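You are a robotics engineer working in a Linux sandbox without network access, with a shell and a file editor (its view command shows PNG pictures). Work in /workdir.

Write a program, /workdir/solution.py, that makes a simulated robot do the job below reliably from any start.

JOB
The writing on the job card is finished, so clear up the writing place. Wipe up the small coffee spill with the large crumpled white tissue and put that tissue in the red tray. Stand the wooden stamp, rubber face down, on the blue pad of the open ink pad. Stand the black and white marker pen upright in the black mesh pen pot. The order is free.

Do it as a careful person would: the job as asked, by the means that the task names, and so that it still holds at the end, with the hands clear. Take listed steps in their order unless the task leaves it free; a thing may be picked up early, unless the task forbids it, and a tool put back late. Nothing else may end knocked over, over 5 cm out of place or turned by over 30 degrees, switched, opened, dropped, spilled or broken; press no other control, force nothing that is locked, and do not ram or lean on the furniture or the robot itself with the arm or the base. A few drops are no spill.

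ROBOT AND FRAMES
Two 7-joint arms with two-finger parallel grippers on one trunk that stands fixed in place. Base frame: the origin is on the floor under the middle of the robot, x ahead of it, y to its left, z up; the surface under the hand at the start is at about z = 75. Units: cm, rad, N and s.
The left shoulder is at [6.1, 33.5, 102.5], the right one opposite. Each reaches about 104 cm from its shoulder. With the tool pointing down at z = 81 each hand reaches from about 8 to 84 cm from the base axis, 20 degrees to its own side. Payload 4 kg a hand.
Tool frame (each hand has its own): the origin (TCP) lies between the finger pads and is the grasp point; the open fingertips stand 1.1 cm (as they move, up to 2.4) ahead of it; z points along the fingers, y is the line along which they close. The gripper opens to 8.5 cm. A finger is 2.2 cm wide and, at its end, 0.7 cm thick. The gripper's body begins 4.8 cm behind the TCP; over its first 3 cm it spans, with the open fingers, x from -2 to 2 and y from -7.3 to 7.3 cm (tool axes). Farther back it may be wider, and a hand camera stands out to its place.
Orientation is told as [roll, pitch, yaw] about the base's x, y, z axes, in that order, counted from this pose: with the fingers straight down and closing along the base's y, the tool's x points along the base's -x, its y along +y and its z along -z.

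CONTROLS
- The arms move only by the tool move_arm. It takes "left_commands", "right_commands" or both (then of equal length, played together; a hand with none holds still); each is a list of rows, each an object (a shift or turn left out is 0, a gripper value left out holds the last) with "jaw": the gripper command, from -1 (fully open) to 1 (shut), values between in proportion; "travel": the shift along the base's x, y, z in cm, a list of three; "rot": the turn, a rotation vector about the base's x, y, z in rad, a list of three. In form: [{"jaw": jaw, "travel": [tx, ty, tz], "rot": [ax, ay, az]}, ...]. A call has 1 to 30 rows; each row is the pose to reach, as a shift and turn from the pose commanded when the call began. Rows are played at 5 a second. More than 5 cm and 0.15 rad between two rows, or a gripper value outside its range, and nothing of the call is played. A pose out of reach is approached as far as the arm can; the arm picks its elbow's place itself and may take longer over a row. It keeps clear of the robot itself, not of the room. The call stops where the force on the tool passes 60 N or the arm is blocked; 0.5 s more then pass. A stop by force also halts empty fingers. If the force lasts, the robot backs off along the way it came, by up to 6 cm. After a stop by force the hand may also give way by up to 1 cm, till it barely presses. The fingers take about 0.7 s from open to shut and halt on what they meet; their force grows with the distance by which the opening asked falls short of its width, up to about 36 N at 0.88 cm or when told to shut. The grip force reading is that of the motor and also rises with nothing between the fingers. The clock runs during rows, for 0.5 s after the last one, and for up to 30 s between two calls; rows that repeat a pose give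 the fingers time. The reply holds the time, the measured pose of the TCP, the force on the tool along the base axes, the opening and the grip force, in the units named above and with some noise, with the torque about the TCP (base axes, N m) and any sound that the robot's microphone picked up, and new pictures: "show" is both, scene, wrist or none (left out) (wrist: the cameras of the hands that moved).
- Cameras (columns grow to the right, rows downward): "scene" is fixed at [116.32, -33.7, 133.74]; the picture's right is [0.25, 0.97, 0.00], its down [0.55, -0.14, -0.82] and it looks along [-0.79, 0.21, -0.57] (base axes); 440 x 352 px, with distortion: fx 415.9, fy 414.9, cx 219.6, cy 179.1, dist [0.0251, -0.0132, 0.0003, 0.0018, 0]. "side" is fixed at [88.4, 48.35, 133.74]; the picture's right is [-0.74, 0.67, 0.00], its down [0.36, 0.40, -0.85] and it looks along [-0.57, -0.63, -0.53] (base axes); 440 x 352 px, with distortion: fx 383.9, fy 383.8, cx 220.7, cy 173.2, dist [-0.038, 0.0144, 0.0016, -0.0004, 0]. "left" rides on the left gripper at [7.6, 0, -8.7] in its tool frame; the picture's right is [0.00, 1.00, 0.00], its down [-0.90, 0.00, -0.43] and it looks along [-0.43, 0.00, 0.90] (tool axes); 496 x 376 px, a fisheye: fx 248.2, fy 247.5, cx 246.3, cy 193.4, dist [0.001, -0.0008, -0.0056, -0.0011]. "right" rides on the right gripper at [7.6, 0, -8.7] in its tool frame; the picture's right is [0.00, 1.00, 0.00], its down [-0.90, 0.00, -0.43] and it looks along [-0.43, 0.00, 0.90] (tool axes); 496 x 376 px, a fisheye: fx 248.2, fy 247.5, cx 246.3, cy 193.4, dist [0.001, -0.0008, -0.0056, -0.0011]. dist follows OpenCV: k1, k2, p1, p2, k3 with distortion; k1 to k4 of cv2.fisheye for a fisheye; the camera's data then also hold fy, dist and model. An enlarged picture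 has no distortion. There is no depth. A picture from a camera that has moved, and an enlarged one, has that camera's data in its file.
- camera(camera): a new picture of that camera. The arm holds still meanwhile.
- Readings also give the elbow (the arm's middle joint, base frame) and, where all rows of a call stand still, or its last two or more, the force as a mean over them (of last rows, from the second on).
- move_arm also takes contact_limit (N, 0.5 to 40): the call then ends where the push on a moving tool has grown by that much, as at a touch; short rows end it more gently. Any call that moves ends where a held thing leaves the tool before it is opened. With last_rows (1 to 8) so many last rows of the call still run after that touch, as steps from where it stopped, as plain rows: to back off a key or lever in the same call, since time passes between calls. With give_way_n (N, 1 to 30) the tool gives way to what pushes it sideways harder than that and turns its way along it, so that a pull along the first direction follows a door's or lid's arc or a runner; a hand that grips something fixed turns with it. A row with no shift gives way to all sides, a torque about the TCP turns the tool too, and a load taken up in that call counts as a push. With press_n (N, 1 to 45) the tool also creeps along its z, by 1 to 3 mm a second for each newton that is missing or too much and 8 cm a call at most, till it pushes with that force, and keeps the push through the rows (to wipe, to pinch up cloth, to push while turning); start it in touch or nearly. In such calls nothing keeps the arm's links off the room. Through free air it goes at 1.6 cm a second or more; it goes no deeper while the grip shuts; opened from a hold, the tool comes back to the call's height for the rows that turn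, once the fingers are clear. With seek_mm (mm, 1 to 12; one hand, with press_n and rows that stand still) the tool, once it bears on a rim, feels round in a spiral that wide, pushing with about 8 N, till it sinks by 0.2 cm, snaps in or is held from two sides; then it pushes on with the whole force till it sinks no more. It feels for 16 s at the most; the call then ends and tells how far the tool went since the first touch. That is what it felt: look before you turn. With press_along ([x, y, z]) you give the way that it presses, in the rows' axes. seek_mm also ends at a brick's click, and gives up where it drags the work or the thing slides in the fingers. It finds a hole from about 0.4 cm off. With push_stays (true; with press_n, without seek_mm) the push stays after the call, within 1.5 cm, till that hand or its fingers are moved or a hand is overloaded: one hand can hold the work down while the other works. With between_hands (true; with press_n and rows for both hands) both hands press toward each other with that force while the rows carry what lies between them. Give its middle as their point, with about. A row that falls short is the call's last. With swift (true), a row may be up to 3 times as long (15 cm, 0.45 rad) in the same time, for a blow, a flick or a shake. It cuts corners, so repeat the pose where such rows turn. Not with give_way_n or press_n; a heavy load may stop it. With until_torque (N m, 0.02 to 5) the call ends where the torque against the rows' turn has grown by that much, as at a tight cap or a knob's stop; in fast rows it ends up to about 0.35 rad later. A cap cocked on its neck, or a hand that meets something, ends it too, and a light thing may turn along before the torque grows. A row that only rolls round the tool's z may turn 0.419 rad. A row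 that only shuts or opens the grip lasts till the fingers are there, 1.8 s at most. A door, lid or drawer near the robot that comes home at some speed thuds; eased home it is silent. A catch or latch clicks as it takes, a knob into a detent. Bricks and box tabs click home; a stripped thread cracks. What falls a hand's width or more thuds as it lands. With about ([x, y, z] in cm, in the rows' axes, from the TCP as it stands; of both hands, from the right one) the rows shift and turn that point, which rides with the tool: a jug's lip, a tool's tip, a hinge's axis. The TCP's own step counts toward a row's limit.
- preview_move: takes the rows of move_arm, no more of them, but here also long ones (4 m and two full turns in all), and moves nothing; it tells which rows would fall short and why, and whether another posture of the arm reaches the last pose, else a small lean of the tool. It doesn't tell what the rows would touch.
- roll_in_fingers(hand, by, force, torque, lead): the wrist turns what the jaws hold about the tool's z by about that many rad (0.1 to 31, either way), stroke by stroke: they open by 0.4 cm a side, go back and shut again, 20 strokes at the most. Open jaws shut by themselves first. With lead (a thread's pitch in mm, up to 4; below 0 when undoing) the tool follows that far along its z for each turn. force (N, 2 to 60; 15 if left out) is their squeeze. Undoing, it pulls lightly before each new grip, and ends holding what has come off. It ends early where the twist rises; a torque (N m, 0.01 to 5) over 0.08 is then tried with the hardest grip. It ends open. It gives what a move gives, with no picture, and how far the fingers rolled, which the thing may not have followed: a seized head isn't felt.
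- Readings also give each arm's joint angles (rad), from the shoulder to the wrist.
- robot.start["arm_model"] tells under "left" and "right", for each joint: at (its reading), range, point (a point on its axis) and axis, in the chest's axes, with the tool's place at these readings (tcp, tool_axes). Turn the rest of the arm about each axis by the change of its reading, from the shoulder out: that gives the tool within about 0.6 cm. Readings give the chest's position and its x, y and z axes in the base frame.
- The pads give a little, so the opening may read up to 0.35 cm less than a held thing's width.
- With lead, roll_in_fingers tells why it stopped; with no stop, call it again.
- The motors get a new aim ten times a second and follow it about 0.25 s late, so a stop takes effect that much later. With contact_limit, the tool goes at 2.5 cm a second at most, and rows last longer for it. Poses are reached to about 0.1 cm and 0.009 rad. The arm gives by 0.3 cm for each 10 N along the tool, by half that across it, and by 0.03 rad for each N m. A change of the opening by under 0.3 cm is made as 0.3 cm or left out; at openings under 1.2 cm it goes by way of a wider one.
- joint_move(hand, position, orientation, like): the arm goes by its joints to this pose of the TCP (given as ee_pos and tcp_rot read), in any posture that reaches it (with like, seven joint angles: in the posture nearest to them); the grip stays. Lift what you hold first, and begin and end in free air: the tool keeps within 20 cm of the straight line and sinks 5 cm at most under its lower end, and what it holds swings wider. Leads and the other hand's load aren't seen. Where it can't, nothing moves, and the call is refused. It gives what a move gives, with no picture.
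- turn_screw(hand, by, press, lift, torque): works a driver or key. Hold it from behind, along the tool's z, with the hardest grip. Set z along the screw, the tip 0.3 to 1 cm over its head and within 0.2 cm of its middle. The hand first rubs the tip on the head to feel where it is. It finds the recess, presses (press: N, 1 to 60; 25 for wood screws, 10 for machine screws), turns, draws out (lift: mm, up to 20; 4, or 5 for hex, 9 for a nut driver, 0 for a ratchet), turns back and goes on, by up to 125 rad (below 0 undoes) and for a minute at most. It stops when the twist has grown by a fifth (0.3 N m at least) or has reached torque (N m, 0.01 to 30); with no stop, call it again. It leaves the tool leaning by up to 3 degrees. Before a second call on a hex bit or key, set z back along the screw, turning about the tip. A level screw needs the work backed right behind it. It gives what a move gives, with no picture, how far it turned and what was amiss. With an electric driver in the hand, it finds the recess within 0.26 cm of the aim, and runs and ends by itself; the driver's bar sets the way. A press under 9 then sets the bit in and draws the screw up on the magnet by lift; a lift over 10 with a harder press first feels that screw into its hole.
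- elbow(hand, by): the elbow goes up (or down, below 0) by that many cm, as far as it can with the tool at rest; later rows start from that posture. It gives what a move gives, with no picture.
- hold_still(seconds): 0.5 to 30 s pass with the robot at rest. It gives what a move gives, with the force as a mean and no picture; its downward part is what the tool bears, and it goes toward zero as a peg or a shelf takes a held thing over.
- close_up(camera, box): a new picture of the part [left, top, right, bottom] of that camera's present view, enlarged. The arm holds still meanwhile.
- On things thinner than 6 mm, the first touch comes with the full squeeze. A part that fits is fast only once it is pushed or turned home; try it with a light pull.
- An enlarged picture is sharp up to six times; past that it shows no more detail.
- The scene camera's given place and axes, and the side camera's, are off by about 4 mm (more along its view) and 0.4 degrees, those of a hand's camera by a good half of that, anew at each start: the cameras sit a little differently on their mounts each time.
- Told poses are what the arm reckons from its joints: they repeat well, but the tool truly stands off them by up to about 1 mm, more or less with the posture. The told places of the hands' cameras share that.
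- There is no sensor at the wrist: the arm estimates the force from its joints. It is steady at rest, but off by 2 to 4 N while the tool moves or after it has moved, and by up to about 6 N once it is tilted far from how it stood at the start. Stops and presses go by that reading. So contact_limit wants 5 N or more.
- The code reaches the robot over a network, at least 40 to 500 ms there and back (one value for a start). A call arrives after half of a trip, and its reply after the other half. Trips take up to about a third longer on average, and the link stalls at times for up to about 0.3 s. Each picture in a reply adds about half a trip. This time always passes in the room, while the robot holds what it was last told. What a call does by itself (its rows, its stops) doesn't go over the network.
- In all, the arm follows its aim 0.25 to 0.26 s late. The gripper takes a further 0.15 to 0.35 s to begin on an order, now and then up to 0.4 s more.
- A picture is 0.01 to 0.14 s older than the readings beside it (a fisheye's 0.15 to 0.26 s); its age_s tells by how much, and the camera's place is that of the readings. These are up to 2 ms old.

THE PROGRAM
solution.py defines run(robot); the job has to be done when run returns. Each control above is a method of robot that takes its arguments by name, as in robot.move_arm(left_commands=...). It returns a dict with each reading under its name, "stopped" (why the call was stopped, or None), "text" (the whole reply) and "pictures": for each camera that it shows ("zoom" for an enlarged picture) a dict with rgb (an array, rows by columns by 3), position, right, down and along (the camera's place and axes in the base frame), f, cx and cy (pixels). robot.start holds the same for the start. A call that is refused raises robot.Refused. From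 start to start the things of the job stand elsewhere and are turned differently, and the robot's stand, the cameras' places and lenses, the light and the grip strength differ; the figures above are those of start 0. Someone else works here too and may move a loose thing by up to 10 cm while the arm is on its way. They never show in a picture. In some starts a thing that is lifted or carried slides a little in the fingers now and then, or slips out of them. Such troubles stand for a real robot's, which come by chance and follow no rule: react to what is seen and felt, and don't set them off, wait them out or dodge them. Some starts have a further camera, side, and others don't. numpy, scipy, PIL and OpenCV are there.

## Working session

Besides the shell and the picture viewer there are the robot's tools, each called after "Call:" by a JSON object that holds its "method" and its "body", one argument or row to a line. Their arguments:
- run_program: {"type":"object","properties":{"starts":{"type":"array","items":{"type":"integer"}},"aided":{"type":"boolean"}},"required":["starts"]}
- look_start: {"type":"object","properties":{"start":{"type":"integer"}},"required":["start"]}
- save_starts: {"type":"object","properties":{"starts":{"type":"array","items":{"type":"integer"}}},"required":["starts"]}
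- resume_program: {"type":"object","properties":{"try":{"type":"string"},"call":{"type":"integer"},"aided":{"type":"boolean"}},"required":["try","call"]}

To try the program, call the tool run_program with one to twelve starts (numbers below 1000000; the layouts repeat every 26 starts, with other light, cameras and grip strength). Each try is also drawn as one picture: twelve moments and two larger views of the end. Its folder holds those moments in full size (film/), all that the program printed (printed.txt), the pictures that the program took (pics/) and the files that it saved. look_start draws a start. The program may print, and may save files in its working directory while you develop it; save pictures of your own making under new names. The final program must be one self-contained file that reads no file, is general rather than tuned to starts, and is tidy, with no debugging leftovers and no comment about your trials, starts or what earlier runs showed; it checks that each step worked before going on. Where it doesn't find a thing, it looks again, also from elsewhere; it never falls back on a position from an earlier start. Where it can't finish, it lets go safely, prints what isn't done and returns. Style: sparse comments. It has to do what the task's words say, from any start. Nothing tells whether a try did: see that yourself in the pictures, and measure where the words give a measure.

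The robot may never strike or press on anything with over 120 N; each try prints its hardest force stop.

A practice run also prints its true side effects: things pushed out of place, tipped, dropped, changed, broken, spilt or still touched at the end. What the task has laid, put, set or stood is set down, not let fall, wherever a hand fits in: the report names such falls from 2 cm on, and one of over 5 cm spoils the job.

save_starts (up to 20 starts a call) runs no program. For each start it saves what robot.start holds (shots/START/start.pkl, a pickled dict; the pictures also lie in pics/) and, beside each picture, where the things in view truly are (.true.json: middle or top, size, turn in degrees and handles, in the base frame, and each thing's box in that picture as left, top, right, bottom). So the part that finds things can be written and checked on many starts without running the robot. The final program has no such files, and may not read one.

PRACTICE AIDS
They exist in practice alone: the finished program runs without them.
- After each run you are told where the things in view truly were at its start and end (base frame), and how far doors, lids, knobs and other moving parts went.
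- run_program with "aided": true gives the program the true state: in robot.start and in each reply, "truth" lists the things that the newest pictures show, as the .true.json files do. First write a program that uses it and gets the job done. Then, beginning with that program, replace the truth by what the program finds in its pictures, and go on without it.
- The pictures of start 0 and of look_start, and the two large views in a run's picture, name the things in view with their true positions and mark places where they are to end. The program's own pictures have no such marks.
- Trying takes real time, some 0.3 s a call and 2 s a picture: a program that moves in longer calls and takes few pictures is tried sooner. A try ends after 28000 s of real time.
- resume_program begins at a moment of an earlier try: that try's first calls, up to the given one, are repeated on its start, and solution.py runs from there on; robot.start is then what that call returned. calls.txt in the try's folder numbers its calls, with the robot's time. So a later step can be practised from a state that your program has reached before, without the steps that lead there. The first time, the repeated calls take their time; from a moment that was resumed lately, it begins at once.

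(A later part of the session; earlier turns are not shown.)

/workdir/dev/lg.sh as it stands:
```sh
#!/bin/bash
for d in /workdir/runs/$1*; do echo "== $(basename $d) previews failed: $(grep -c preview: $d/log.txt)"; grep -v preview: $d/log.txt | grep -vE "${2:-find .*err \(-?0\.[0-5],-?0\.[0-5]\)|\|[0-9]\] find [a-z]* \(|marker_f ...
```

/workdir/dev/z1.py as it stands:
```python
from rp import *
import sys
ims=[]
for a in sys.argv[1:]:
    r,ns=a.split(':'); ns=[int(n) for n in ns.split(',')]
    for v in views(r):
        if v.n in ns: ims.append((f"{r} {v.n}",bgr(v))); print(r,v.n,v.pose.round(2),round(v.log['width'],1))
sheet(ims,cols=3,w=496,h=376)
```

Call:
{"method": "run_program", "body": {
  "starts": [79,66,68,87,94,75],
  "aided": true
}}

```text
start 79: the program ran to its end; ended at 299 s after 136 calls; force stops 0; side effects: stamp tipped; stamp was dropped, not set down; rubber stamp was let fall 6 cm into its place; picture: runs/042_start79/film.png
truly, at the start (base frame, cm): large crumpled tissue middle [55.1, 3.1, 76.3], its own corners [[60.7, 2.7, 77.1], [57.2, 1.9, 75.4], [50.2, 4.5, 75.0], [49.9, 4.5, 77.1]], 29% lying open; reject tray top [62.7, -47.6, 75.4], turned -6.0 degrees; rubber stamp middle [31.5, -12.2, 78.9], turned 178.0 degrees; ink pad top [43.9, -21.8, 76.4], turned 0.0 degrees; marker pen middle [45.0, 11.0, 75.9], turned 90.0 degrees; pen pot top [38.8, -37.9, 75.4], turned 33.0 degrees; job card middle [45.0, 11.0, 75.0], turned -94.0 degrees; pen pot middle [38.8, -37.9, 79.9], turned 33.0 degrees; packing carton right flap middle [62.3, -56.4, 86.3], turned to 5.0 degrees (shut -90.0, open 60.0); red reject tray middle [62.7, -47.6, 76.4], turned -6.0 degrees; white tub lid middle [75.0, -35.0, 82.9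], turned 90.0 degrees; mug middle [69.0, 11.0, 79.7], turned -130.0 degrees; ink pad middle [43.9, -18.2, 75.8], turned 0.0 degrees; white parts tub middle [75.0, -35.0, 79.0], turned 90.0 degrees; flask cup middle [74.0, 25.0, 98.2], turned 90.0 degrees; packing carton back flap middle [52.5, -70.6, 86.8], turned to 4.0 degrees (shut -90.0, open 60.0)
truly, at the end (base frame, cm): large crumpled tissue middle [55.1, 3.1, 76.3], its own corners [[60.7, 2.7, 77.1], [57.2, 1.9, 75.4], [50.2, 4.5, 75.0], [49.9, 4.5, 77.1]], 29% lying open; reject tray top [62.7, -47.6, 75.4], turned -6.0 degrees; rubber stamp middle [37.2, 3.8, 77.3], turned 148.0 degrees; ink pad top [43.9, -21.8, 76.4], turned 0.0 degrees; marker pen middle [38.6, -38.6, 82.1], turned -93.0 degrees; pen pot top [38.8, -37.9, 75.4], turned 33.0 degrees; pen pot middle [38.8, -37.9, 79.9], turned 33.0 degrees; packing carton right flap middle [62.3, -56.4, 86.3], turned to 5.0 degrees (shut -90.0, open 60.0); red reject tray middle [62.7, -47.6, 76.4], turned -6.0 degrees; white tub lid middle [75.0, -35.0, 82.9], turned 90.0 degrees; ink pad middle [43.9, -18.2, 75.8], turned 0.0 degrees; white parts tub middle [75.0, -35.0, 79.0], turned 90.0 degrees; packing carton back flap middle [52.5, -70.6, 86.8], turned to 4.0 degrees (shut -90.0, open 60.0); packing carton front flap middle [73.7, -69.4, 86.7], turned to 6.0 degrees (shut -90.0, open 60.0); packing carton middle [63.0, -70.0, 78.1], turned 93.0 degrees; clear clip base middle [59.0, 55.1, 75.6], turned 78.0 degrees
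truly, parts that move: packing carton right flap turns from -90 (shut) to 60 (open) degrees: 5 at the start, 5 to 5 on the way, 5 at the end; packing carton back flap turns from -90 (shut) to 60 (open) degrees: 4 at the start, 4 to 4 on the way, 4 at the end; packing carton front flap turns from -90 (shut) to 60 (open) degrees: 6 at the start, 6 to 6 on the way, 6 at the end
Setback: the held thing left the tool
Setback: stopped in row 11 (right hand): the held thing left the tool; the comm
Setback: no pose for the next step is in reach
Setback: the arm fell short of its aim
Setback: stopped in row 5 (right hand): the held thing left the tool; the comma
Not done: the stamp is not on the ink pad; the spill is not wiped up

start 66: the program ran to its end; ended at 241 s after 90 calls; force stops 0; side effects: none; picture: runs/042_start66/film.png
truly, at the start (base frame, cm): large crumpled tissue middle [55.1, 3.1, 76.3], its own corners [[60.7, 2.7, 77.1], [57.2, 1.9, 75.4], [50.2, 4.5, 75.0], [49.9, 4.5, 77.1]], 29% lying open; reject tray top [59.7, -28.8, 75.4], turned -35.0 degrees; rubber stamp middle [49.5, -1.5, 78.9], turned -59.0 degrees; ink pad top [35.7, -24.5, 76.4], turned -46.0 degrees; marker pen middle [45.0, 11.0, 75.9], turned 90.0 degrees; pen pot top [52.0, -46.1, 75.4], turned 53.0 degrees; pen pot middle [52.0, -46.1, 79.9], turned 53.0 degrees; flask cup middle [74.0, 25.0, 98.2], turned 90.0 degrees; packing carton right flap middle [62.3, -56.4, 86.3], turned to 5.0 degrees (shut -90.0, open 60.0); mug middle [69.0, 11.0, 79.7], turned -130.0 degrees; job card middle [45.0, 11.0, 75.0], turned -94.0 degrees; red reject tray middle [59.7, -28.8, 76.4], turned -35.0 degrees; vacuum flask middle [74.0, 25.0, 87.6], turned 90.0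 degrees; white tub lid middle [75.0, -35.0, 82.9], turned 90.0 degrees; ink pad middle [38.3, -22.0, 75.8], turned -46.0 degrees; packing carton back flap middle [52.5, -70.6, 86.8], turned to 4.0 degrees (shut -90.0, open 60.0)
truly, at the end (base frame, cm): large crumpled tissue middle [55.1, 3.1, 76.3], its own corners [[60.7, 2.7, 77.1], [57.2, 1.9, 75.4], [50.2, 4.5, 75.0], [49.9, 4.5, 77.1]], 29% lying open; reject tray top [59.7, -28.8, 75.4], turned -35.0 degrees; rubber stamp middle [35.0, -24.1, 80.3], turned -45.0 degrees; ink pad top [35.1, -23.9, 76.4], turned -45.0 degrees; marker pen middle [52.2, -46.9, 82.1], turned -95.0 degrees; pen pot top [52.0, -46.1, 75.4], turned 53.0 degrees; ink pad middle [37.6, -21.3, 75.8], turned -45.0 degrees; pen pot middle [52.0, -46.1, 79.9], turned 53.0 degrees; red reject tray middle [59.7, -28.8, 76.4], turned -35.0 degrees; clear clip base middle [59.0, 55.1, 75.6], turned 78.0 degrees; clear clip base middle [59.2, 45.9, 75.6], turned -3.0 degrees; clear clip base middle [60.9, 53.4, 75.7], turned -86.0 degrees; clear clip base middle [61.1, 50.1, 75.7], turned -21.0 degrees; packing carton right flap middle [62.3, -56.4, 86.3], turned to 5.0 degrees (shut -90.0, open 60.0); clear clip base middle [59.6, 43.1, 75.7], turned 179.0 degrees; clear clip base middle [61.5, 47.5, 75.7], turned 175.0 degrees
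truly, parts that move: packing carton right flap turns from -90 (shut) to 60 (open) degrees: 5 at the start, 5 to 5 on the way, 5 at the end; packing carton back flap turns from -90 (shut) to 60 (open) degrees: 4 at the start, 4 to 4 on the way, 4 at the end; packing carton front flap turns from -90 (shut) to 60 (open) degrees: 6 at the start, 6 to 6 on the way, 6 at the end; packing carton left flap turns from -90 (shut) to 60 (open) degrees: 7 at the start, 7 to 7 on the way, 7 at the end
Setback: the held thing left the tool
Not done: the spill is not wiped up

start 68: the program ran to its end; ended at 364 s after 134 calls; force stops 0; side effects: stamp tipped; stamp on the floor; stamp was dropped, not set down; used tissue was laid on the spill, not wiped over it; picture: runs/042_start68/film.png
truly, at the start (base frame, cm): large crumpled tissue middle [55.1, 3.1, 76.3], its own corners [[60.7, 2.7, 77.1], [57.2, 1.9, 75.4], [50.2, 4.5, 75.0], [49.9, 4.6, 77.1]], 29% lying open; reject tray top [63.3, -21.1, 75.4], turned 5.0 degrees; rubber stamp middle [44.9, -0.6, 78.9], turned -143.0 degrees; ink pad top [36.4, -17.4, 76.4], turned -55.0 degrees; marker pen middle [45.0, 11.0, 75.9], turned 90.0 degrees; pen pot top [61.3, -41.9, 75.4], turned -146.0 degrees; job card middle [45.0, 11.0, 75.0], turned -94.0 degrees; flask cup middle [74.0, 25.0, 98.2], turned 90.0 degrees; pen pot middle [61.3, -41.9, 79.9], turned -146.0 degrees; ink pad middle [39.4, -15.3, 75.8], turned -55.0 degrees; red reject tray middle [63.3, -21.1, 76.4], turned 5.0 degrees; white tub lid middle [75.0, -35.0, 82.9], turned 90.0 degrees; mug middle [69.0, 11.0, 79.7], turned -130.0 degrees; packing carton right flap middle [62.3, -56.3, 86.3], turned to 5.0 degrees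 (shut -90.0, open 60.0); vacuum flask middle [74.0, 25.0, 87.6], turned 90.0 degrees; white parts tub middle [75.0, -35.0, 79.0], turned 90.0 degrees
truly, at the end (base frame, cm): large crumpled tissue middle [55.3, 3.6, 75.8], its own corners [[60.0, 3.0, 78.0], [58.5, 1.4, 75.8], [50.3, 5.2, 75.1], [52.0, 6.5, 75.8]], 31% lying open; reject tray top [63.3, -21.1, 75.4], turned 5.0 degrees; rubber stamp middle [-16.6, -24.0, 1.6], turned 79.0 degrees; ink pad top [36.4, -17.4, 76.4], turned -55.0 degrees; marker pen middle [61.1, -44.0, 82.2], turned 77.0 degrees; pen pot top [61.3, -41.9, 75.4], turned -146.0 degrees; packing carton right flap middle [62.3, -56.3, 86.3], turned to 5.0 degrees (shut -90.0, open 60.0); pen pot middle [61.3, -41.9, 79.9], turned -146.0 degrees; white tub lid middle [75.0, -35.0, 82.9], turned 90.0 degrees; packing carton back flap middle [52.5, -70.5, 86.8], turned to 4.0 degrees (shut -90.0, open 60.0); packing carton front flap middle [73.7, -69.4, 86.7], turned to 6.0 degrees (shut -90.0, open 60.0); white parts tub middle [75.0, -35.0, 79.0], turned 90.0 degrees; packing carton middle [63.0, -70.0, 78.1], turned 93.0 degrees; packing carton left flap middle [63.8, -83.8, 86.3], turned to 7.0 degrees (shut -90.0, open 60.0); red reject tray middle [63.3, -21.1, 76.4], turned 5.0 degrees; clear clip base middle [59.0, 55.1, 75.6], turned 78.0 degrees
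truly, parts that move: packing carton right flap turns from -90 (shut) to 60 (open) degrees: 5 at the start, 5 to 5 on the way, 5 at the end; packing carton back flap turns from -90 (shut) to 60 (open) degrees: 4 at the start, 4 to 4 on the way, 4 at the end; packing carton front flap turns from -90 (shut) to 60 (open) degrees: 6 at the start, 6 to 6 on the way, 6 at the end; packing carton left flap turns from -90 (shut) to 60 (open) degrees: 7 at the start, 7 to 7 on the way, 7 at the end
Setback: the held thing left the tool
Setback: stopped in row 16 (right hand): the held thing left the tool; the comm
Setback: the pad could not be pinned down
Setback: stopped in row 15 (right hand): the held thing left the tool; the comm
Setback: the stamp is not to be seen
Setback: stopped in row 14 (right hand): the held thing left the tool; the comm
Not done: the stamp is not on the ink pad; the spill is not wiped up

start 87: the program ran to its end; ended at 157 s after 76 calls; force stops 0; side effects: stamp tipped; stamp was dropped, not set down; rubber stamp was let fall 12 cm into its place; picture: runs/042_start87/film.png
truly, at the start (base frame, cm): large crumpled tissue middle [60.1, 3.2, 76.3], its own corners [[65.7, 2.7, 77.1], [62.2, 1.9, 75.4], [55.2, 4.5, 75.0], [54.9, 4.6, 77.1]], 29% lying open; reject tray top [78.9, -21.9, 75.4], turned 179.0 degrees; rubber stamp middle [63.1, 12.5, 78.9], turned 119.0 degrees; ink pad top [40.8, -11.7, 76.4], turned -17.0 degrees; marker pen middle [50.0, 11.0, 75.9], turned 90.0 degrees; pen pot top [50.2, -44.2, 75.4], turned -84.0 degrees; job card middle [50.0, 11.0, 75.0], turned -94.0 degrees; flask cup middle [79.0, 25.0, 98.2], turned 90.0 degrees; vacuum flask middle [79.0, 25.0, 87.6], turned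 90.0 degrees; mug middle [74.0, 11.0, 79.7], turned -130.0 degrees; pen pot middle [50.2, -44.2, 79.9], turned -84.0 degrees; ink pad middle [41.9, -8.3, 75.8], turned -17.0 degrees; clear clip base middle [64.6, 43.1, 75.7], turned 179.0 degrees; clear clip base middle [64.2, 46.0, 75.6], turned -3.0 degrees; clear clip base middle [67.5, 44.2, 75.7], turned -53.0 degrees; packing carton right flap middle [67.3, -56.3, 86.3], turned to 5.0 degrees (shut -90.0, open 60.0)
truly, at the end (base frame, cm): large crumpled tissue middle [60.1, 3.2, 76.3], its own corners [[65.7, 2.7, 77.1], [62.2, 1.9, 75.4], [55.2, 4.5, 75.0], [54.9, 4.6, 77.1]], 29% lying open; reject tray top [78.9, -21.9, 75.4], turned 179.0 degrees; rubber stamp middle [60.9, 19.5, 77.3], turned -75.0 degrees; ink pad top [40.8, -11.7, 76.4], turned -17.0 degrees; marker pen middle [50.3, -45.0, 82.1], turned -92.0 degrees; pen pot top [50.2, -44.2, 75.4], turned -84.0 degrees; packing carton right flap middle [67.3, -56.3, 86.3], turned to 5.0 degrees (shut -90.0, open 60.0); pen pot middle [50.2, -44.2, 79.9], turned -84.0 degrees; white tub lid middle [80.0, -35.0, 82.9], turned 90.0 degrees; white parts tub middle [80.0, -35.0, 79.0], turned 90.0 degrees; packing carton back flap middle [57.5, -70.5, 86.8], turned to 4.0 degrees (shut -90.0, open 60.0); packing carton front flap middle [78.7, -69.4, 86.7], turned to 6.0 degrees (shut -90.0, open 60.0); packing carton middle [68.0, -70.0, 78.1], turned 93.0 degrees; red reject tray middle [78.9, -21.9, 76.4], turned 179.0 degrees; packing carton left flap middle [68.8, -83.8, 86.3], turned to 7.0 degrees (shut -90.0, open 60.0); clear clip base middle [64.0, 55.1, 75.6], turned 78.0 degrees
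truly, parts that move: packing carton right flap turns from -90 (shut) to 60 (open) degrees: 5 at the start, 5 to 5 on the way, 5 at the end; packing carton back flap turns from -90 (shut) to 60 (open) degrees: 4 at the start, 4 to 4 on the way, 4 at the end; packing carton front flap turns from -90 (shut) to 60 (open) degrees: 6 at the start, 6 to 6 on the way, 6 at the end; packing carton left flap turns from -90 (shut) to 60 (open) degrees: 7 at the start, 7 to 7 on the way, 7 at the end
Setback: the held thing left the tool
Setback: no pose for the next step is in reach
Setback: no pose for the next step is in reach
Setback: no pose for the next step is in reach
Setback: no pose for the next step is in reach
Setback: no pose for the next step is in reach
Setback: no pose for the next step is in reach
Not done: the stamp is not on the ink pad; the spill is not wiped up

start 94: the program ran to its end; ended at 172 s after 74 calls; force stops 0; side effects: none; picture: runs/042_start94/film.png
truly, at the start (base frame, cm): large crumpled tissue middle [55.1, 3.1, 76.3], its own corners [[60.7, 2.7, 77.1], [57.2, 1.9, 75.4], [50.2, 4.5, 75.0], [49.9, 4.6, 77.1]], 29% lying open; reject tray top [63.3, -21.1, 75.4], turned 5.0 degrees; rubber stamp middle [44.9, -0.6, 78.9], turned -143.0 degrees; ink pad top [36.4, -17.4, 76.4], turned -55.0 degrees; marker pen middle [45.0, 11.0, 75.9], turned 90.0 degrees; pen pot top [61.3, -41.9, 75.4], turned -146.0 degrees; job card middle [45.0, 11.0, 75.0], turned -94.0 degrees; pen pot middle [61.3, -41.9, 79.9], turned -146.0 degrees; flask cup middle [74.0, 25.0, 98.2], turned 90.0 degrees; mug middle [69.0, 11.0, 79.7], turned -130.0 degrees; ink pad middle [39.4, -15.3, 75.8], turned -55.0 degrees; packing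 carton right flap middle [62.3, -56.3, 86.3], turned to 5.0 degrees (shut -90.0, open 60.0); vacuum flask middle [74.0, 25.0, 87.6], turned 90.0 degrees; red reject tray middle [63.3, -21.1, 76.4], turned 5.0 degrees; white tub lid middle [75.0, -35.0, 82.9], turned 90.0 degrees; white parts tub middle [75.0, -35.0, 79.0], turned 90.0 degrees
truly, at the end (base frame, cm): large crumpled tissue middle [55.1, 3.1, 76.3], its own corners [[60.7, 2.7, 77.1], [57.2, 1.9, 75.4], [50.2, 4.5, 75.0], [49.9, 4.6, 77.1]], 29% lying open; reject tray top [63.3, -21.1, 75.4], turned 5.0 degrees; rubber stamp middle [36.6, -17.4, 80.3], turned -53.0 degrees; ink pad top [36.4, -17.4, 76.4], turned -55.0 degrees; marker pen middle [61.4, -42.5, 82.1], turned -94.0 degrees; pen pot top [61.3, -41.9, 75.4], turned -146.0 degrees; packing carton right flap middle [62.3, -56.3, 86.3], turned to 5.0 degrees (shut -90.0, open 60.0); pen pot middle [61.3, -41.9, 79.9], turned -146.0 degrees; packing carton back flap middle [52.5, -70.5, 86.8], turned to 4.0 degrees (shut -90.0, open 60.0); white tub lid middle [75.0, -35.0, 82.9], turned 90.0 degrees; white parts tub middle [75.0, -35.0, 79.0], turned 90.0 degrees; red reject tray middle [63.3, -21.1, 76.4], turned 5.0 degrees; ink pad middle [39.4, -15.3, 75.8], turned -55.0 degrees; packing carton middle [63.0, -70.0, 78.1], turned 93.0 degrees; packing carton front flap middle [73.7, -69.4, 86.7], turned to 6.0 degrees (shut -90.0, open 60.0); clear clip base middle [59.0, 55.1, 75.6], turned 78.0 degrees
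truly, parts that move: packing carton right flap turns from -90 (shut) to 60 (open) degrees: 5 at the start, 5 to 5 on the way, 5 at the end; packing carton back flap turns from -90 (shut) to 60 (open) degrees: 4 at the start, 4 to 4 on the way, 4 at the end; packing carton front flap turns from -90 (shut) to 60 (open) degrees: 6 at the start, 6 to 6 on the way, 6 at the end; packing carton left flap turns from -90 (shut) to 60 (open) degrees: 7 at the start, 7 to 7 on the way, 7 at the end
Setback: the held thing left the tool
Not done: the spill is not wiped up

start 75: the program ran to its end; ended at 159 s after 62 calls; force stops 0; side effects: none; picture: runs/042_start75/film.png
truly, at the start (base frame, cm): large crumpled tissue middle [55.1, 3.1, 76.3], its own corners [[60.7, 2.7, 77.1], [57.2, 1.9, 75.4], [50.2, 4.5, 75.0], [49.9, 4.6, 77.1]], 29% lying open; reject tray top [57.5, -38.9, 75.4], turned -178.0 degrees; rubber stamp middle [35.6, 8.0, 78.9], turned -166.0 degrees; ink pad top [36.1, -17.8, 76.4], turned 93.0 degrees; marker pen middle [45.0, 11.0, 75.9], turned 90.0 degrees; pen pot top [42.6, -53.7, 75.4], turned -170.0 degrees; packing carton right flap middle [62.3, -56.3, 86.3], turned to 5.0 degrees (shut -90.0, open 60.0); pen pot middle [42.6, -53.7, 79.9], turned -170.0 degrees; red reject tray middle [57.5, -38.9, 76.4], turned -178.0 degrees; job card middle [45.0, 11.0, 75.0], turned -94.0 degrees; packing carton back flap middle [52.5, -70.5, 86.8], turned to 4.0 degrees (shut -90.0, open 60.0); white tub lid middle [75.0, -35.0, 82.9], turned 90.0 degrees; ink pad middle [32.5, -18.0, 75.8], turned 93.0 degrees; white parts tub middle [75.0, -35.0, 79.0], turned 90.0 degrees; packing carton front flap middle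 [73.7, -69.4, 86.7], turned to 6.0 degrees (shut -90.0, open 60.0); packing carton middle [63.0, -70.0, 78.1], turned 93.0 degrees
truly, at the end (base frame, cm): large crumpled tissue middle [55.1, 3.1, 76.3], its own corners [[60.7, 2.7, 77.1], [57.2, 1.9, 75.4], [50.2, 4.5, 75.0], [49.9, 4.6, 77.1]], 29% lying open; reject tray top [57.5, -38.9, 75.4], turned -178.0 degrees; rubber stamp middle [36.1, -17.8, 80.3], turned -87.0 degrees; ink pad top [36.1, -17.8, 76.4], turned 93.0 degrees; marker pen middle [42.8, -54.5, 82.1], turned -96.0 degrees; pen pot top [42.6, -53.7, 75.4], turned -170.0 degrees; packing carton right flap middle [62.3, -56.3, 86.3], turned to 5.0 degrees (shut -90.0, open 60.0); packing carton back flap middle [52.5, -70.5, 86.8], turned to 4.0 degrees (shut -90.0, open 60.0); pen pot middle [42.6, -53.7, 79.9], turned -170.0 degrees; packing carton front flap middle [73.7, -69.4, 86.7], turned to 6.0 degrees (shut -90.0, open 60.0); red reject tray middle [57.5, -38.9, 76.4], turned -178.0 degrees; packing carton middle [63.0, -70.0, 78.1], turned 93.0 degrees; white tub lid middle [75.0, -35.0, 82.9], turned 90.0 degrees; packing carton left flap middle [63.8, -83.8, 86.3], turned to 7.0 degrees (shut -90.0, open 60.0); white parts tub middle [75.0, -35.0, 79.0], turned 90.0 degrees; clear clip base middle [59.2, 46.0, 75.6], turned -3.0 degrees
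truly, parts that move: packing carton right flap turns from -90 (shut) to 60 (open) degrees: 5 at the start, 5 to 5 on the way, 5 at the end; packing carton back flap turns from -90 (shut) to 60 (open) degrees: 4 at the start, 4 to 4 on the way, 4 at the end; packing carton front flap turns from -90 (shut) to 60 (open) degrees: 6 at the start, 6 to 6 on the way, 6 at the end; packing carton left flap turns from -90 (shut) to 60 (open) degrees: 7 at the start, 7 to 7 on the way, 7 at the end
Setback: the held thing left the tool
Not done: the spill is not wiped up
```

```bash
cd /workdir/dev && ./lg.sh 042_start79 'zzzz' 110 | tail -n +10 | cut -c1-150
```

```text
[28|6] CHECK marker_first False {'centre': [45.0, 11.0, 75.9], 'tilt': 0, 'yaw': 90.0}
[28|7] plan 0.6 (39,-8,82)(-30,0) (35,-27,83)(-54,0)
[34|8] find stamp (31.6,-12.6,81.4) y2 s0.84   err (0.1,-0.4) 4d
[34|9] plan 0.6 (32,-13,82)(-30,0) (35,-27,83)(-60,0)
[36|10] find stamp (31.4,-12.6,81.4) y-2 s0.85   err (-0.1,-0.4) 0d
[40|11] find stamp (31.4,-12.5,81.4) y-4 s0.85   err (-0.1,-0.3) -2d
[46|14] grip 0 -> 3.13 at (31.44,-12.56,81.50)
[47|16] plan 0.5 (35,-27,83)(-55,0)
[47|17] INJECT drop stamp [31.42, -12.54, 87.1] 0.0 [([31.9, -7.1, 76.6], 89, 176.0)]
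[47|17] PRINT Setback: the held thing left the tool
[56|20] find pad (43.9,-22.3,76.4) y0 s0.94   err (0.0,-0.5) 0d
[56|20] find stamp (32.2,-5.4,76.6) y266 s0.79 side  err (0.3,1.7) -90d
[56|20] CHECK stamp_is_on_pad False {'centre': [31.9, -7.1, 76.6], 'tilt': 89, 'yaw': 176.0}
[56|20] ROOMIER stamp (32.2,-5.4,76.6) 326
[56|21] plan 1.0 (32,-5,78)(-94,0) (32,-5,89)(-34,0)
[60|22] find stamp (31.8,-5.1,76.6) y266 s0.81 side  err (-0.1,2.0) -90d
[64|23]   TRUTH moved stamp (31.9,-7.1,76.6) -> (37.0,0.2,76.6) tilt 89 tcp [31.86, -5.07, 82.09]
[64|23] find stamp (37.0,2.1,76.6) y263 s0.79 side  err (0.0,1.9) 90d
[64|23] ROOMIER stamp (37.0,2.1,76.6) 353
[64|24] plan 1.6 (37,2,78)(-97,0) (37,2,89)(-7,0)
[66|25] find stamp (37.1,2.2,76.6) y263 s0.81 side  err (0.1,2.0) 90d
[70|26] find stamp (37.0,2.2,76.6) y263 s0.81 side  err (0.0,2.0) 90d
[76|29] grip 0 -> 3.16 at (37.09,2.20,77.65)
[87|33] grip 5.66 -> 5.68 at (37.09,2.03,77.64)
[91|35] find stamp (37.2,1.5,76.6) y-4 s0.80 side  err (-1.9,-0.4) -89d
[91|36] plan 0.6 (36,2,78)(-184,45) (44,-23,84)(-270,-45)
[100|37] find stamp (36.9,2.4,76.6) y-5 s0.80 side  err (-2.2,0.5) 90d
[104|38] find stamp (36.9,2.2,76.6) y-4 s0.80 side  err (-2.2,0.3) -89d
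[109|41] grip 0 -> 3.13 at (36.19,2.29,77.57)
[110|43] plan 0.6 (44,-23,84)(-270,-45)
[113|44]   stop: stopped in row 11 (right hand): the held thing left the tool; the commanded pose [38.35, -5.04, 92.54] [-0.6, 4.2
[113|44] PRINT Setback: stopped in row 11 (right hand): the held thing left the tool; the commanded pose is now the measured one
[118|47] find pad (43.9,-21.5,76.4) y0 s0.94   err (-0.0,0.3) 0d
[118|47] find stamp None 
[118|47] CHECK stamp_is_on_pad False {'centre': [38.7, 2.2, 77.3], 'tilt': 107, 'yaw': 7.0}
[121|48] find stamp (40.8,2.4,76.6) y180 s0.74 end  err (2.1,0.2) -7d
[121|48] ROOMIER stamp (40.8,2.4,76.6) 330
[121|54] PRINT Setback: no pose for the next step is in reach
[140|59] find stamp (41.1,1.6,76.6) y167 s0.79 side  err (2.4,-0.6) -20d
[140|60] plan 2.3 (42,1,78)(-13,45) (44,-20,84)(-90,-45)
[144|61] find stamp (40.8,2.1,76.6) y187 s0.78 end  err (2.1,-0.1) 0d
[144|61] ROOMIER stamp (40.8,2.1,76.6) 337
[144|62] plan 5.9 (41,2,78)(-173,0) (41,2,89)(-23,0)
[150|63] find stamp (40.5,2.7,76.6) y189 s0.79 end  err (1.8,0.5) 2d
[153|64] find stamp (40.7,2.7,76.6) y189 s0.80 end  err (2.0,0.5) 2d
[159|67] grip 0 -> 3.16 at (40.69,2.82,77.64)
[173|72] grip 5.66 -> 5.68 at (40.77,2.18,77.61)
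[177|74] find stamp (40.8,1.7,76.6) y339 s0.77 end  err (-1.9,0.3) -0d
[177|76] plan 0.7 (40,2,78)(-201,45) (45,-21,83)(-180,-64)
[184|77] find stamp (40.9,2.3,76.6) y341 s0.78 end  err (-1.8,0.9) 2d
[188|78] find stamp (40.8,2.4,76.6) y339 s0.75 end  err (-1.9,1.0) -0d
[194|81] grip 0 -> 3.16 at (40.13,2.63,77.55)
[195|84] plan 8.3 (45,-22,83)(-195,-64)
[201|85] PRINT Setback: the arm fell short of its aim
[216|93] grip 5.59 -> 5.64 at (40.24,2.71,77.54)
[220|95] find stamp (40.7,2.8,76.6) y330 s0.79 end  err (-2.0,1.4) 0d
[220|97] plan 0.7 (40,3,78)(-210,45) (45,-21,83)(-180,-64)
[223|98] find stamp (41.1,2.6,76.6) y330 s0.78 end  err (-1.6,1.2) 0d
[227|99] find stamp (41.0,2.6,76.6) y330 s0.75 end  err (-1.7,1.2) 0d
[233|102] grip 0 -> 3.16 at (40.29,2.95,77.57)
[234|105] plan 8.3 (45,-22,83)(-210,-64)
[236|106]   stop: stopped in row 5 (right hand): the held thing left the tool; the commanded pose  [40.33, 2.12, 92.63] [-0.7, 4.4
[236|106] PRINT Setback: stopped in row 5 (right hand): the held thing left the tool; the commanded pose is now the measured one
[241|109] find pad (43.9,-21.4,76.4) y0 s0.94   err (0.0,0.4) 0d
[241|109] find stamp None 
[241|109] CHECK stamp_is_on_pad False {'centre': [37.2, 3.8, 77.3], 'tilt': 107, 'yaw': 148.0}
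[241|110] plan 18.0 (40,10,78)(-66,25) (31,-42,86)(-105,-65)
[247|111] find marker (42.3,10.9,75.9) y68 s0.61   err (-2.7,-0.1) -22d
[247|112] plan 1.8 (41,8,78)(-111,45) (31,-42,85)(-105,-45)
[251|113] find marker (44.0,11.1,75.9) y84 s0.68   err (-1.0,0.1) -6d
[251|114] plan 6.1 (44,8,78)(-96,45) (31,-42,85)(-105,-45)
[254|115] find marker (44.5,10.9,75.9) y90 s0.79   err (-0.5,-0.1) 0d
[258|116] find marker (44.7,10.9,75.9) y90 s0.80   err (-0.3,-0.1) 0d
[265|119] grip 0 -> 1.67 at (44.66,8.00,77.66)
[266|121] plan 1.0 (31,-42,85)(-105,-45)
[272|122] held_marker 42 free 8.7 -> 8.7 s2.70
[272|122] held marker w 1.67 foot (31.0,-40.3,87.3) tilt 3 T [31.4, -39.7, 93.9] tilt 90 foot [87.2, 100.7]
[272|122] find pot (38.5,-38.3,75.4) y0 s0.50   err (-0.3,-0.4)
[272|123] plan 0.4 (39,-38,85)(-90,-42)
[274|124] held_marker 42 free 8.7 -> 9.0 s2.66
[274|124] held marker w 1.67 foot (38.5,-35.5,87.0) tilt 0 T [38.6, -35.2, 93.6] tilt 87 foot [86.9, 100.4]
[274|124] find pot (38.5,-38.2,75.4) y0 s0.57   err (-0.3,-0.3)
[285|128] grip 2.77 -> 2.75 at (38.49,-37.53,85.54)
[289|130] find pot (38.5,-38.2,75.4) y0 s0.44   err (-0.3,-0.3)
[289|130] find marker None 
[292|131] find pot (38.5,-38.2,75.4) y0 s0.48   err (-0.3,-0.3)
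[292|131] CHECK marker_is_in_pot True {'centre': [38.6, -38.6, 82.1], 'tilt': 90, 'yaw': -93.0}
[295|132] find pot (38.7,-38.2,75.4) y0 s0.43   err (-0.1,-0.3)
[295|132] find marker None 
[298|133] find pot (38.6,-38.1,75.4) y0 s0.48   err (-0.2,-0.2)
[298|133] CHECK marker_is_in_pot True {'centre': [38.6, -38.6, 82.1], 'tilt': 90, 'yaw': -93.0}
[299|134] PRINT Not done: the stamp is not on the ink pad; the spill is not wiped up
```

```bash
cd /workdir/dev && ./lg.sh 042_start68 'zzzz' 100 | tail -n +10 | cut -c1-150;  ./lg.sh 042_start87 'zzzz' 36 | tail -n +10 | cut -c1-150
```

```text
[14|6] CHECK marker_first False {'centre': [45.0, 11.0, 75.9], 'tilt': 0, 'yaw': 90.0}
[14|7] plan 0.6 (54,-0,82)(-30,0) (42,-15,83)(-109,0)
[20|8] find stamp (44.6,-0.7,81.4) y37 s0.86   err (-0.3,-0.1) 0d
[20|9] plan 0.5 (45,-1,82)(-30,0) (42,-15,83)(-96,0)
[23|10] find stamp (44.7,-0.7,81.4) y37 s0.86   err (-0.2,-0.1) 0d
[27|11] find stamp (44.8,-0.7,81.4) y35 s0.85   err (-0.1,-0.1) -2d
[34|14] grip 0 -> 3.12 at (44.81,-0.78,81.52)
[35|16] plan 0.5 (42,-15,83)(-95,0)
[35|17] INJECT drop stamp [44.59, -2.43, 92.54] 0.0 [([50.8, 3.2, 77.3], 107, 55.0)]
[35|17] PRINT Setback: the held thing left the tool
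[46|20] find pad (36.1,-17.6,76.4) y126 s0.94   err (-0.3,-0.2) 0d
[46|20] find stamp None 
[46|20] CHECK stamp_is_on_pad False {'centre': [50.8, 3.2, 77.3], 'tilt': 107, 'yaw': 55.0}
[48|21] find stamp (51.6,5.0,76.6) y236 s0.79 end  err (0.8,1.8) 1d
[48|21] ROOMIER stamp (51.6,5.0,76.6) 446
[48|22] plan 28.3 (52,5,78)(-124,0) (52,5,89)(-274,0)
[52|23] find stamp (52.0,5.2,76.6) y235 s0.80 end  err (1.2,2.0) -0d
[56|24] find stamp (51.9,5.1,76.6) y236 s0.78 end  err (1.1,1.9) 1d
[63|27] grip 0 -> 3.17 at (51.93,5.04,77.61)
[68|29]   stop: stopped in row 16 (right hand): the held thing left the tool; the commanded pose [51.75, 4.98, 88.7] [-1.3, -0.3, 
[68|29] PRINT Setback: stopped in row 16 (right hand): the held thing left the tool; the commanded pose is now the measured one
[73|32] find pad (36.8,-17.1,76.4) y126 s0.94   err (0.4,0.3) 0d
[73|32] find stamp None 
[73|32] CHECK stamp_is_on_pad False {'centre': [53.2, 6.8, 77.3], 'tilt': 107, 'yaw': -28.0}
[76|33] find stamp (51.6,7.8,76.6) y339 s0.83 end  err (-1.6,1.0) 7d
[76|33] ROOMIER stamp (51.6,7.8,76.6) 459
[76|34] plan 9.9 (52,8,78)(-201,0) (52,8,89)(-81,0)
[79|35] find stamp (51.5,7.7,76.6) y339 s0.84 end  err (-1.7,0.9) 7d
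[83|36] find stamp (51.5,7.9,76.6) y337 s0.84 end  err (-1.7,1.1) 5d
[89|39] grip 0 -> 3.17 at (51.50,7.86,77.61)
[102|43] grip 5.67 -> 5.67 at (51.58,7.81,77.59)
[106|45] find stamp (51.4,7.9,76.6) y459 s0.82 end  err (0.0,-1.9) 2d
[106|46] plan 2.6 (52,7,78)(-81,45) (36,-16,83)(-54,-64)
[109|47] find stamp (51.6,7.9,76.6) y99 s0.79 end  err (0.2,-1.9) 2d
[113|48] find stamp (51.6,7.8,76.6) y97 s0.79 end  err (0.2,-2.0) 0d
[119|51] grip 0 -> 3.17 at (51.70,7.09,77.60)
[120|53] plan 0.5 (36,-16,83)(-54,-64)
[127|54] held stamp w 3.17 foot (33.9,-13.0,82.7) tilt 45 T [36.5, -16.8, 85.1] tilt 2 foot [81.1, 89.2]
[127|54] find pad (36.1,-17.0,76.4) y124 s0.69   err (-0.3,0.4) -0d
[127|55] plan 12.8 (38,-19,82)(-54,-72)
[130|56] held stamp w 3.17 foot (36.0,-17.3,80.0) tilt 32 T [38.2, -20.1, 84.0] tilt 10 foot [79.6, 88.4]
[130|56] find pad None 
[134|57] find pad None 
[141|59] find pad (36.0,-17.7,76.4) y124 s0.92   err (-0.4,-0.3) -0d
[141|60] plan 6.9 (37,-20,83)(-74,-72)
[147|61] held stamp w 3.17 foot (35.9,-17.3,80.9) tilt 32 T [37.1, -20.7, 84.8] tilt 10 foot [80.4, 89.2]
[147|61] find pad None 
[152|62] find pad None 
[160|64] find pad (36.0,-17.7,76.4) y124 s0.92   err (-0.4,-0.3) -0d
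[160|65] plan 6.9 (37,-20,83)(-74,-72)
[165|66] held stamp w 3.17 foot (35.8,-17.3,80.9) tilt 32 T [37.0, -20.7, 84.8] tilt 11 foot [80.4, 89.2]
[165|66] find pad None 
[170|67] find pad None 
[178|69] find pad (36.0,-17.7,76.4) y124 s0.91   err (-0.4,-0.3) -0d
[178|70] plan 6.9 (37,-20,83)(-74,-72)
[184|71] held stamp w 3.17 foot (35.9,-17.2,80.9) tilt 33 T [37.1, -20.7, 84.9] tilt 11 foot [80.5, 89.3]
[184|71] find pad None 
[188|72] find pad None 
[196|74] find pad (36.0,-17.7,76.4) y124 s0.91   err (-0.4,-0.3) -0d
[196|74] PRINT Setback: the pad could not be pinned down
[197|76] plan 6.9 (37,-20,83)(-74,-72)
[203|77] held stamp w 3.12 foot (35.8,-17.3,80.9) tilt 33 T [37.3, -20.9, 84.9] tilt 18 foot [80.1, 89.6]
[203|77] find pad None 
[207|78] find pad None 
[215|80] find pad (36.0,-17.7,76.4) y124 s0.92   err (-0.4,-0.3) -0d
[215|81] plan 6.9 (37,-20,83)(-74,-72)
[221|82] held stamp w 3.07 foot (35.8,-17.2,80.9) tilt 32 T [37.4, -21.0, 85.0] tilt 23 foot [80.1, 89.9]
[221|82] find pad None 
[226|83] find pad None 
[234|85] find pad (36.0,-17.7,76.4) y124 s0.92   err (-0.4,-0.3) -0d
[234|86] plan 6.9 (37,-20,83)(-74,-72)
[239|87] held stamp w 3.07 foot (35.9,-17.2,81.0) tilt 32 T [37.4, -21.0, 85.0] tilt 23 foot [80.1, 89.9]
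[239|87] find pad None 
[244|88] find pad None 
[252|90] find pad (36.0,-17.7,76.4) y124 s0.91   err (-0.4,-0.3) -0d
[252|91] plan 6.9 (37,-20,83)(-74,-72)
[258|92] held stamp w 3.07 foot (35.8,-17.3,80.8) tilt 32 T [37.5, -21.0, 84.9] tilt 23 foot [80.0, 89.8]
[258|92] find pad None 
[263|93] find pad None 
[271|95] find pad (36.0,-17.7,76.4) y124 s0.91   err (-0.4,-0.3) -0d
[271|96] plan 6.9 (37,-20,83)(-74,-72)
[277|97] held stamp w 3.04 foot (35.9,-17.3,80.9) tilt 32 T [37.5, -20.8, 84.8] tilt 28 foot [79.8, 89.9]
[277|97] find pad None 
[281|98] find pad None 
[286|99]   stop: stopped in row 15 (right hand): the held thing left the tool; the commanded pose [42.06, -40.02, 114.09] [0.3, -0
[286|99] PRINT Setback: stopped in row 15 (right hand): the held thing left the tool; the commanded pose is now the measured one
[291|102] find pad (36.0,-17.7,76.4) y124 s0.91   err (-0.4,-0.3) -0d
[294|103] find pad (36.3,-17.5,76.4) y126 s0.93   err (-0.1,-0.1) 0d
[294|103] find stamp None 
[294|103] CHECK stamp_is_on_pad False {'centre': [-16.6, -24.0, 1.6], 'tilt': 89, 'yaw': 79.0}
[298|104] find stamp None 
[302|106] find stamp None 
[13|6] CHECK marker_first False {'centre': [50.0, 11.0, 75.9], 'tilt': 0, 'yaw': 90.0}
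[13|7] plan 21.9 (71,15,81)(15,-26) (40,-20,83)(-153,-26)
[19|8] find stamp (63.0,12.4,81.4) y120 s0.78   err (-0.1,-0.1) 1d
[19|11] plan 9.1 (63,12,81)(15,-14) (40,-20,83)(-150,-14)
[22|12] find stamp (63.0,12.4,81.4) y118 s0.87   err (-0.1,-0.1) -1d
[25|13] find stamp (63.0,12.4,81.4) y120 s0.87   err (-0.1,-0.1) 1d
[31|16] grip 0 -> 3.12 at (62.98,12.41,81.53)
[32|18] plan 1.2 (40,-20,83)(-150,-14)
[32|19] INJECT drop stamp [62.91, 12.49, 92.55] 0.0 [([60.9, 19.5, 77.3], 107, -75.0)]
[32|19] PRINT Setback: the held thing left the tool
[44|22] find pad (40.8,-11.8,76.4) y163 s0.93   err (0.0,-0.1) 0d
[44|22] find stamp None 
[44|22] CHECK stamp_is_on_pad False {'centre': [60.9, 19.5, 77.3], 'tilt': 107, 'yaw': -75.0}
[48|23] find stamp (60.5,21.9,76.6) y284 s0.82 end  err (-0.4,2.4) -1d
[48|23] ROOMIER stamp (60.5,21.9,76.6) 434
[48|23] PRINT Setback: no pose for the next step is in reach
[62|28] find stamp (60.4,21.8,76.6) y286 s0.78 end  err (-0.5,2.3) 1d
[62|28] ROOMIER stamp (60.4,21.8,76.6) 436
[62|28] PRINT Setback: no pose for the next step is in reach
[72|33] find stamp (60.6,21.8,76.6) y284 s0.79 end  err (-0.3,2.3) -1d
[72|33] ROOMIER stamp (60.6,21.8,76.6) 434
[72|33] PRINT Setback: no pose for the next step is in reach
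[81|38] find stamp (60.5,21.6,76.6) y286 s0.78 end  err (-0.4,2.1) 1d
[81|38] ROOMIER stamp (60.5,21.6,76.6) 436
[81|38] PRINT Setback: no pose for the next step is in reach
[91|43] find stamp (60.3,21.7,76.6) y287 s0.78 end  err (-0.6,2.2) 2d
[91|43] ROOMIER stamp (60.3,21.7,76.6) 437
[91|43] PRINT Setback: no pose for the next step is in reach
```

```bash
cd /workdir/dev && python3 z1.py 42_68:48,54,56,61 42_79:38,99 ; grep -E "^(4[0-4]|10[0-6]) " ../runs/042_start79/moves.txt | cut -c1-260; grep -E "^(2[5-9]) " ../runs/042_start68/moves.txt | cut -c1-260
```

```text
42_68 48 [51.64  7.14 82.1  -1.41  0.78] 7.0
42_68 54 [ 35.85 -15.83  87.68  -0.96  -1.11] 3.2
42_68 56 [ 37.39 -18.89  86.35  -0.95  -1.25] 3.2
42_68 61 [ 36.64 -19.22  87.19  -1.3   -1.25] 3.2
42_79 38 [36.24  2.4  82.12 -3.23  0.78] 7.0
42_79 99 [40.41  2.88 82.04 -3.67  0.79] 7.0
40 107.0 9 [36.19, 2.34, 77.54] [0.002, 0.783, 3.084] [1.614, 0.876, 0.379, 2.112, -1.707, -0.492, 0.314] [5.21, -0.5, 129.22] [0.1, 4.4, -0.5] 7.0 0.1 | right joints allow a turn about the tool's z of: [0.175, -2.793]
41 109.3 5 [36.19, 2.29, 77.57] [0.002, 0.783, 3.084] [1.614, 0.876, 0.379, 2.114, -1.709, -0.492, 0.316] [5.2, -0.49, 129.3] [0.0, 5.1, 0.6] 3.13 24.8 | right joints allow a turn about the tool's z of: [0.175, -2.793]
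42 110.5 3 [36.22, 2.31, 80.51] [0.002, 0.782, 3.086] [1.593, 0.787, 0.354, 2.117, -1.792, -0.536, 0.452] [5.9, -2.98, 132.0] [-1.7, 5.0, -1.9] 3.13 24.9 | right joints allow a turn about the tool's z of: [0.349, -2.618]
44 113.4 30 [38.35, -5.04, 92.54] [-0.004, 0.333, 2.661] [1.03, 0.377, 0.112, 1.876, -2.761, -0.867, 1.491] [14.49, -19.9, 141.6] [-0.6, 4.2, 0.2] 0.0 18.3 | right joints allow a turn about the tool's z of: [4.712, -1.745] / stopped in row 11 (right hand): the
100 228.2 1 [40.42, 2.89, 82.06] [0.0, 0.787, 2.614] [0.962, 0.925, -0.469, 1.679, 1.197, 1.312, -2.62] [25.6, -5.9, 128.0] [-1.4, 3.9, -0.5] 7.04 0.1 | right joints allow a turn about the tool's z of: [0.524, -5.76]
101 230.6 9 [40.3, 2.96, 77.54] [0.0, 0.787, 2.616] [0.977, 1.018, -0.449, 1.676, 1.25, 1.278, -2.697] [26.39, -3.8, 124.8] [-1.2, 3.6, 0.4] 7.04 0.1 | right joints allow a turn about the tool's z of: [0.349, -5.76]
102 232.8 5 [40.29, 2.95, 77.57] [0.0, 0.787, 2.614] [0.977, 1.016, -0.449, 1.676, 1.25, 1.278, -2.697] [26.4, -3.81, 124.91] [-1.7, 3.3, 0.8] 3.16 25.0 | right joints allow a turn about the tool's z of: [0.349, -5.76]
103 234.2 3 [40.22, 2.84, 80.58] [-0.003, 0.786, 2.606] [0.969, 0.955, -0.464, 1.679, 1.21, 1.302, -2.651] [25.9, -5.19, 127.0] [-2.1, 2.3, -1.7] 3.16 24.8 | right joints allow a turn about the tool's z of: [0.873, -5.76]
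106 236.1 28 [40.33, 2.12, 92.63] [-0.009, 0.738, 2.602] [0.88, 0.714, -0.559, 1.646, 1.066, 1.403, -2.405] [23.91, -12.4, 134.49] [-0.7, 4.4, 0.1] 0.0 19.2 | right joints allow a turn about the tool's z of: [0.698, -5.585] / stopped in row 5 (right hand): the
25 57.5 1 [52.02, 5.03, 82.14] [-0.003, 0.005, -2.159] [0.419, 0.965, -0.574, 1.208, 0.518, 1.107, -0.037] [37.69, -19.59, 126.69] [-0.1, -0.9, -0.3] 7.05 0.0 | right joints allow a turn about the tool's z of: [3.84, -3.316]
26 60.2 10 [51.94, 5.06, 77.61] [-0.003, 0.004, -2.161] [0.422, 1.028, -0.562, 1.237, 0.559, 1.025, -0.068] [39.0, -18.92, 124.51] [0.6, 1.3, -0.9] 7.05 0.0 | right joints allow a turn about the tool's z of: [3.84, -3.491]
27 62.7 5 [51.93, 5.04, 77.61] [-0.001, 0.004, -2.161] [0.422, 1.028, -0.562, 1.239, 0.56, 1.023, -0.068] [39.0, -18.92, 124.51] [1.0, 1.1, -0.1] 3.17 25.8 | right joints allow a turn about the tool's z of: [3.84, -3.491]
28 64.0 3 [51.92, 5.0, 80.63] [-0.003, 0.005, -2.161] [0.417, 0.986, -0.576, 1.222, 0.536, 1.079, -0.051] [38.21, -19.48, 126.0] [-0.3, -3.2, -2.4] 3.17 26.0 | right joints allow a turn about the tool's z of: [3.84, -3.491]
29 67.9 30 [51.75, 4.98, 88.7] [-0.004, 0.002, 2.906] [0.539, 0.831, -0.319, 1.15, 0.253, 1.194, -1.089] [32.89, -17.59, 131.01] [-1.3, -0.3, -1.7] 0.0 21.0 | right joints allow a turn about the tool's z of: [2.618, -4.538] / stopped in row 16 (right hand): th
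```

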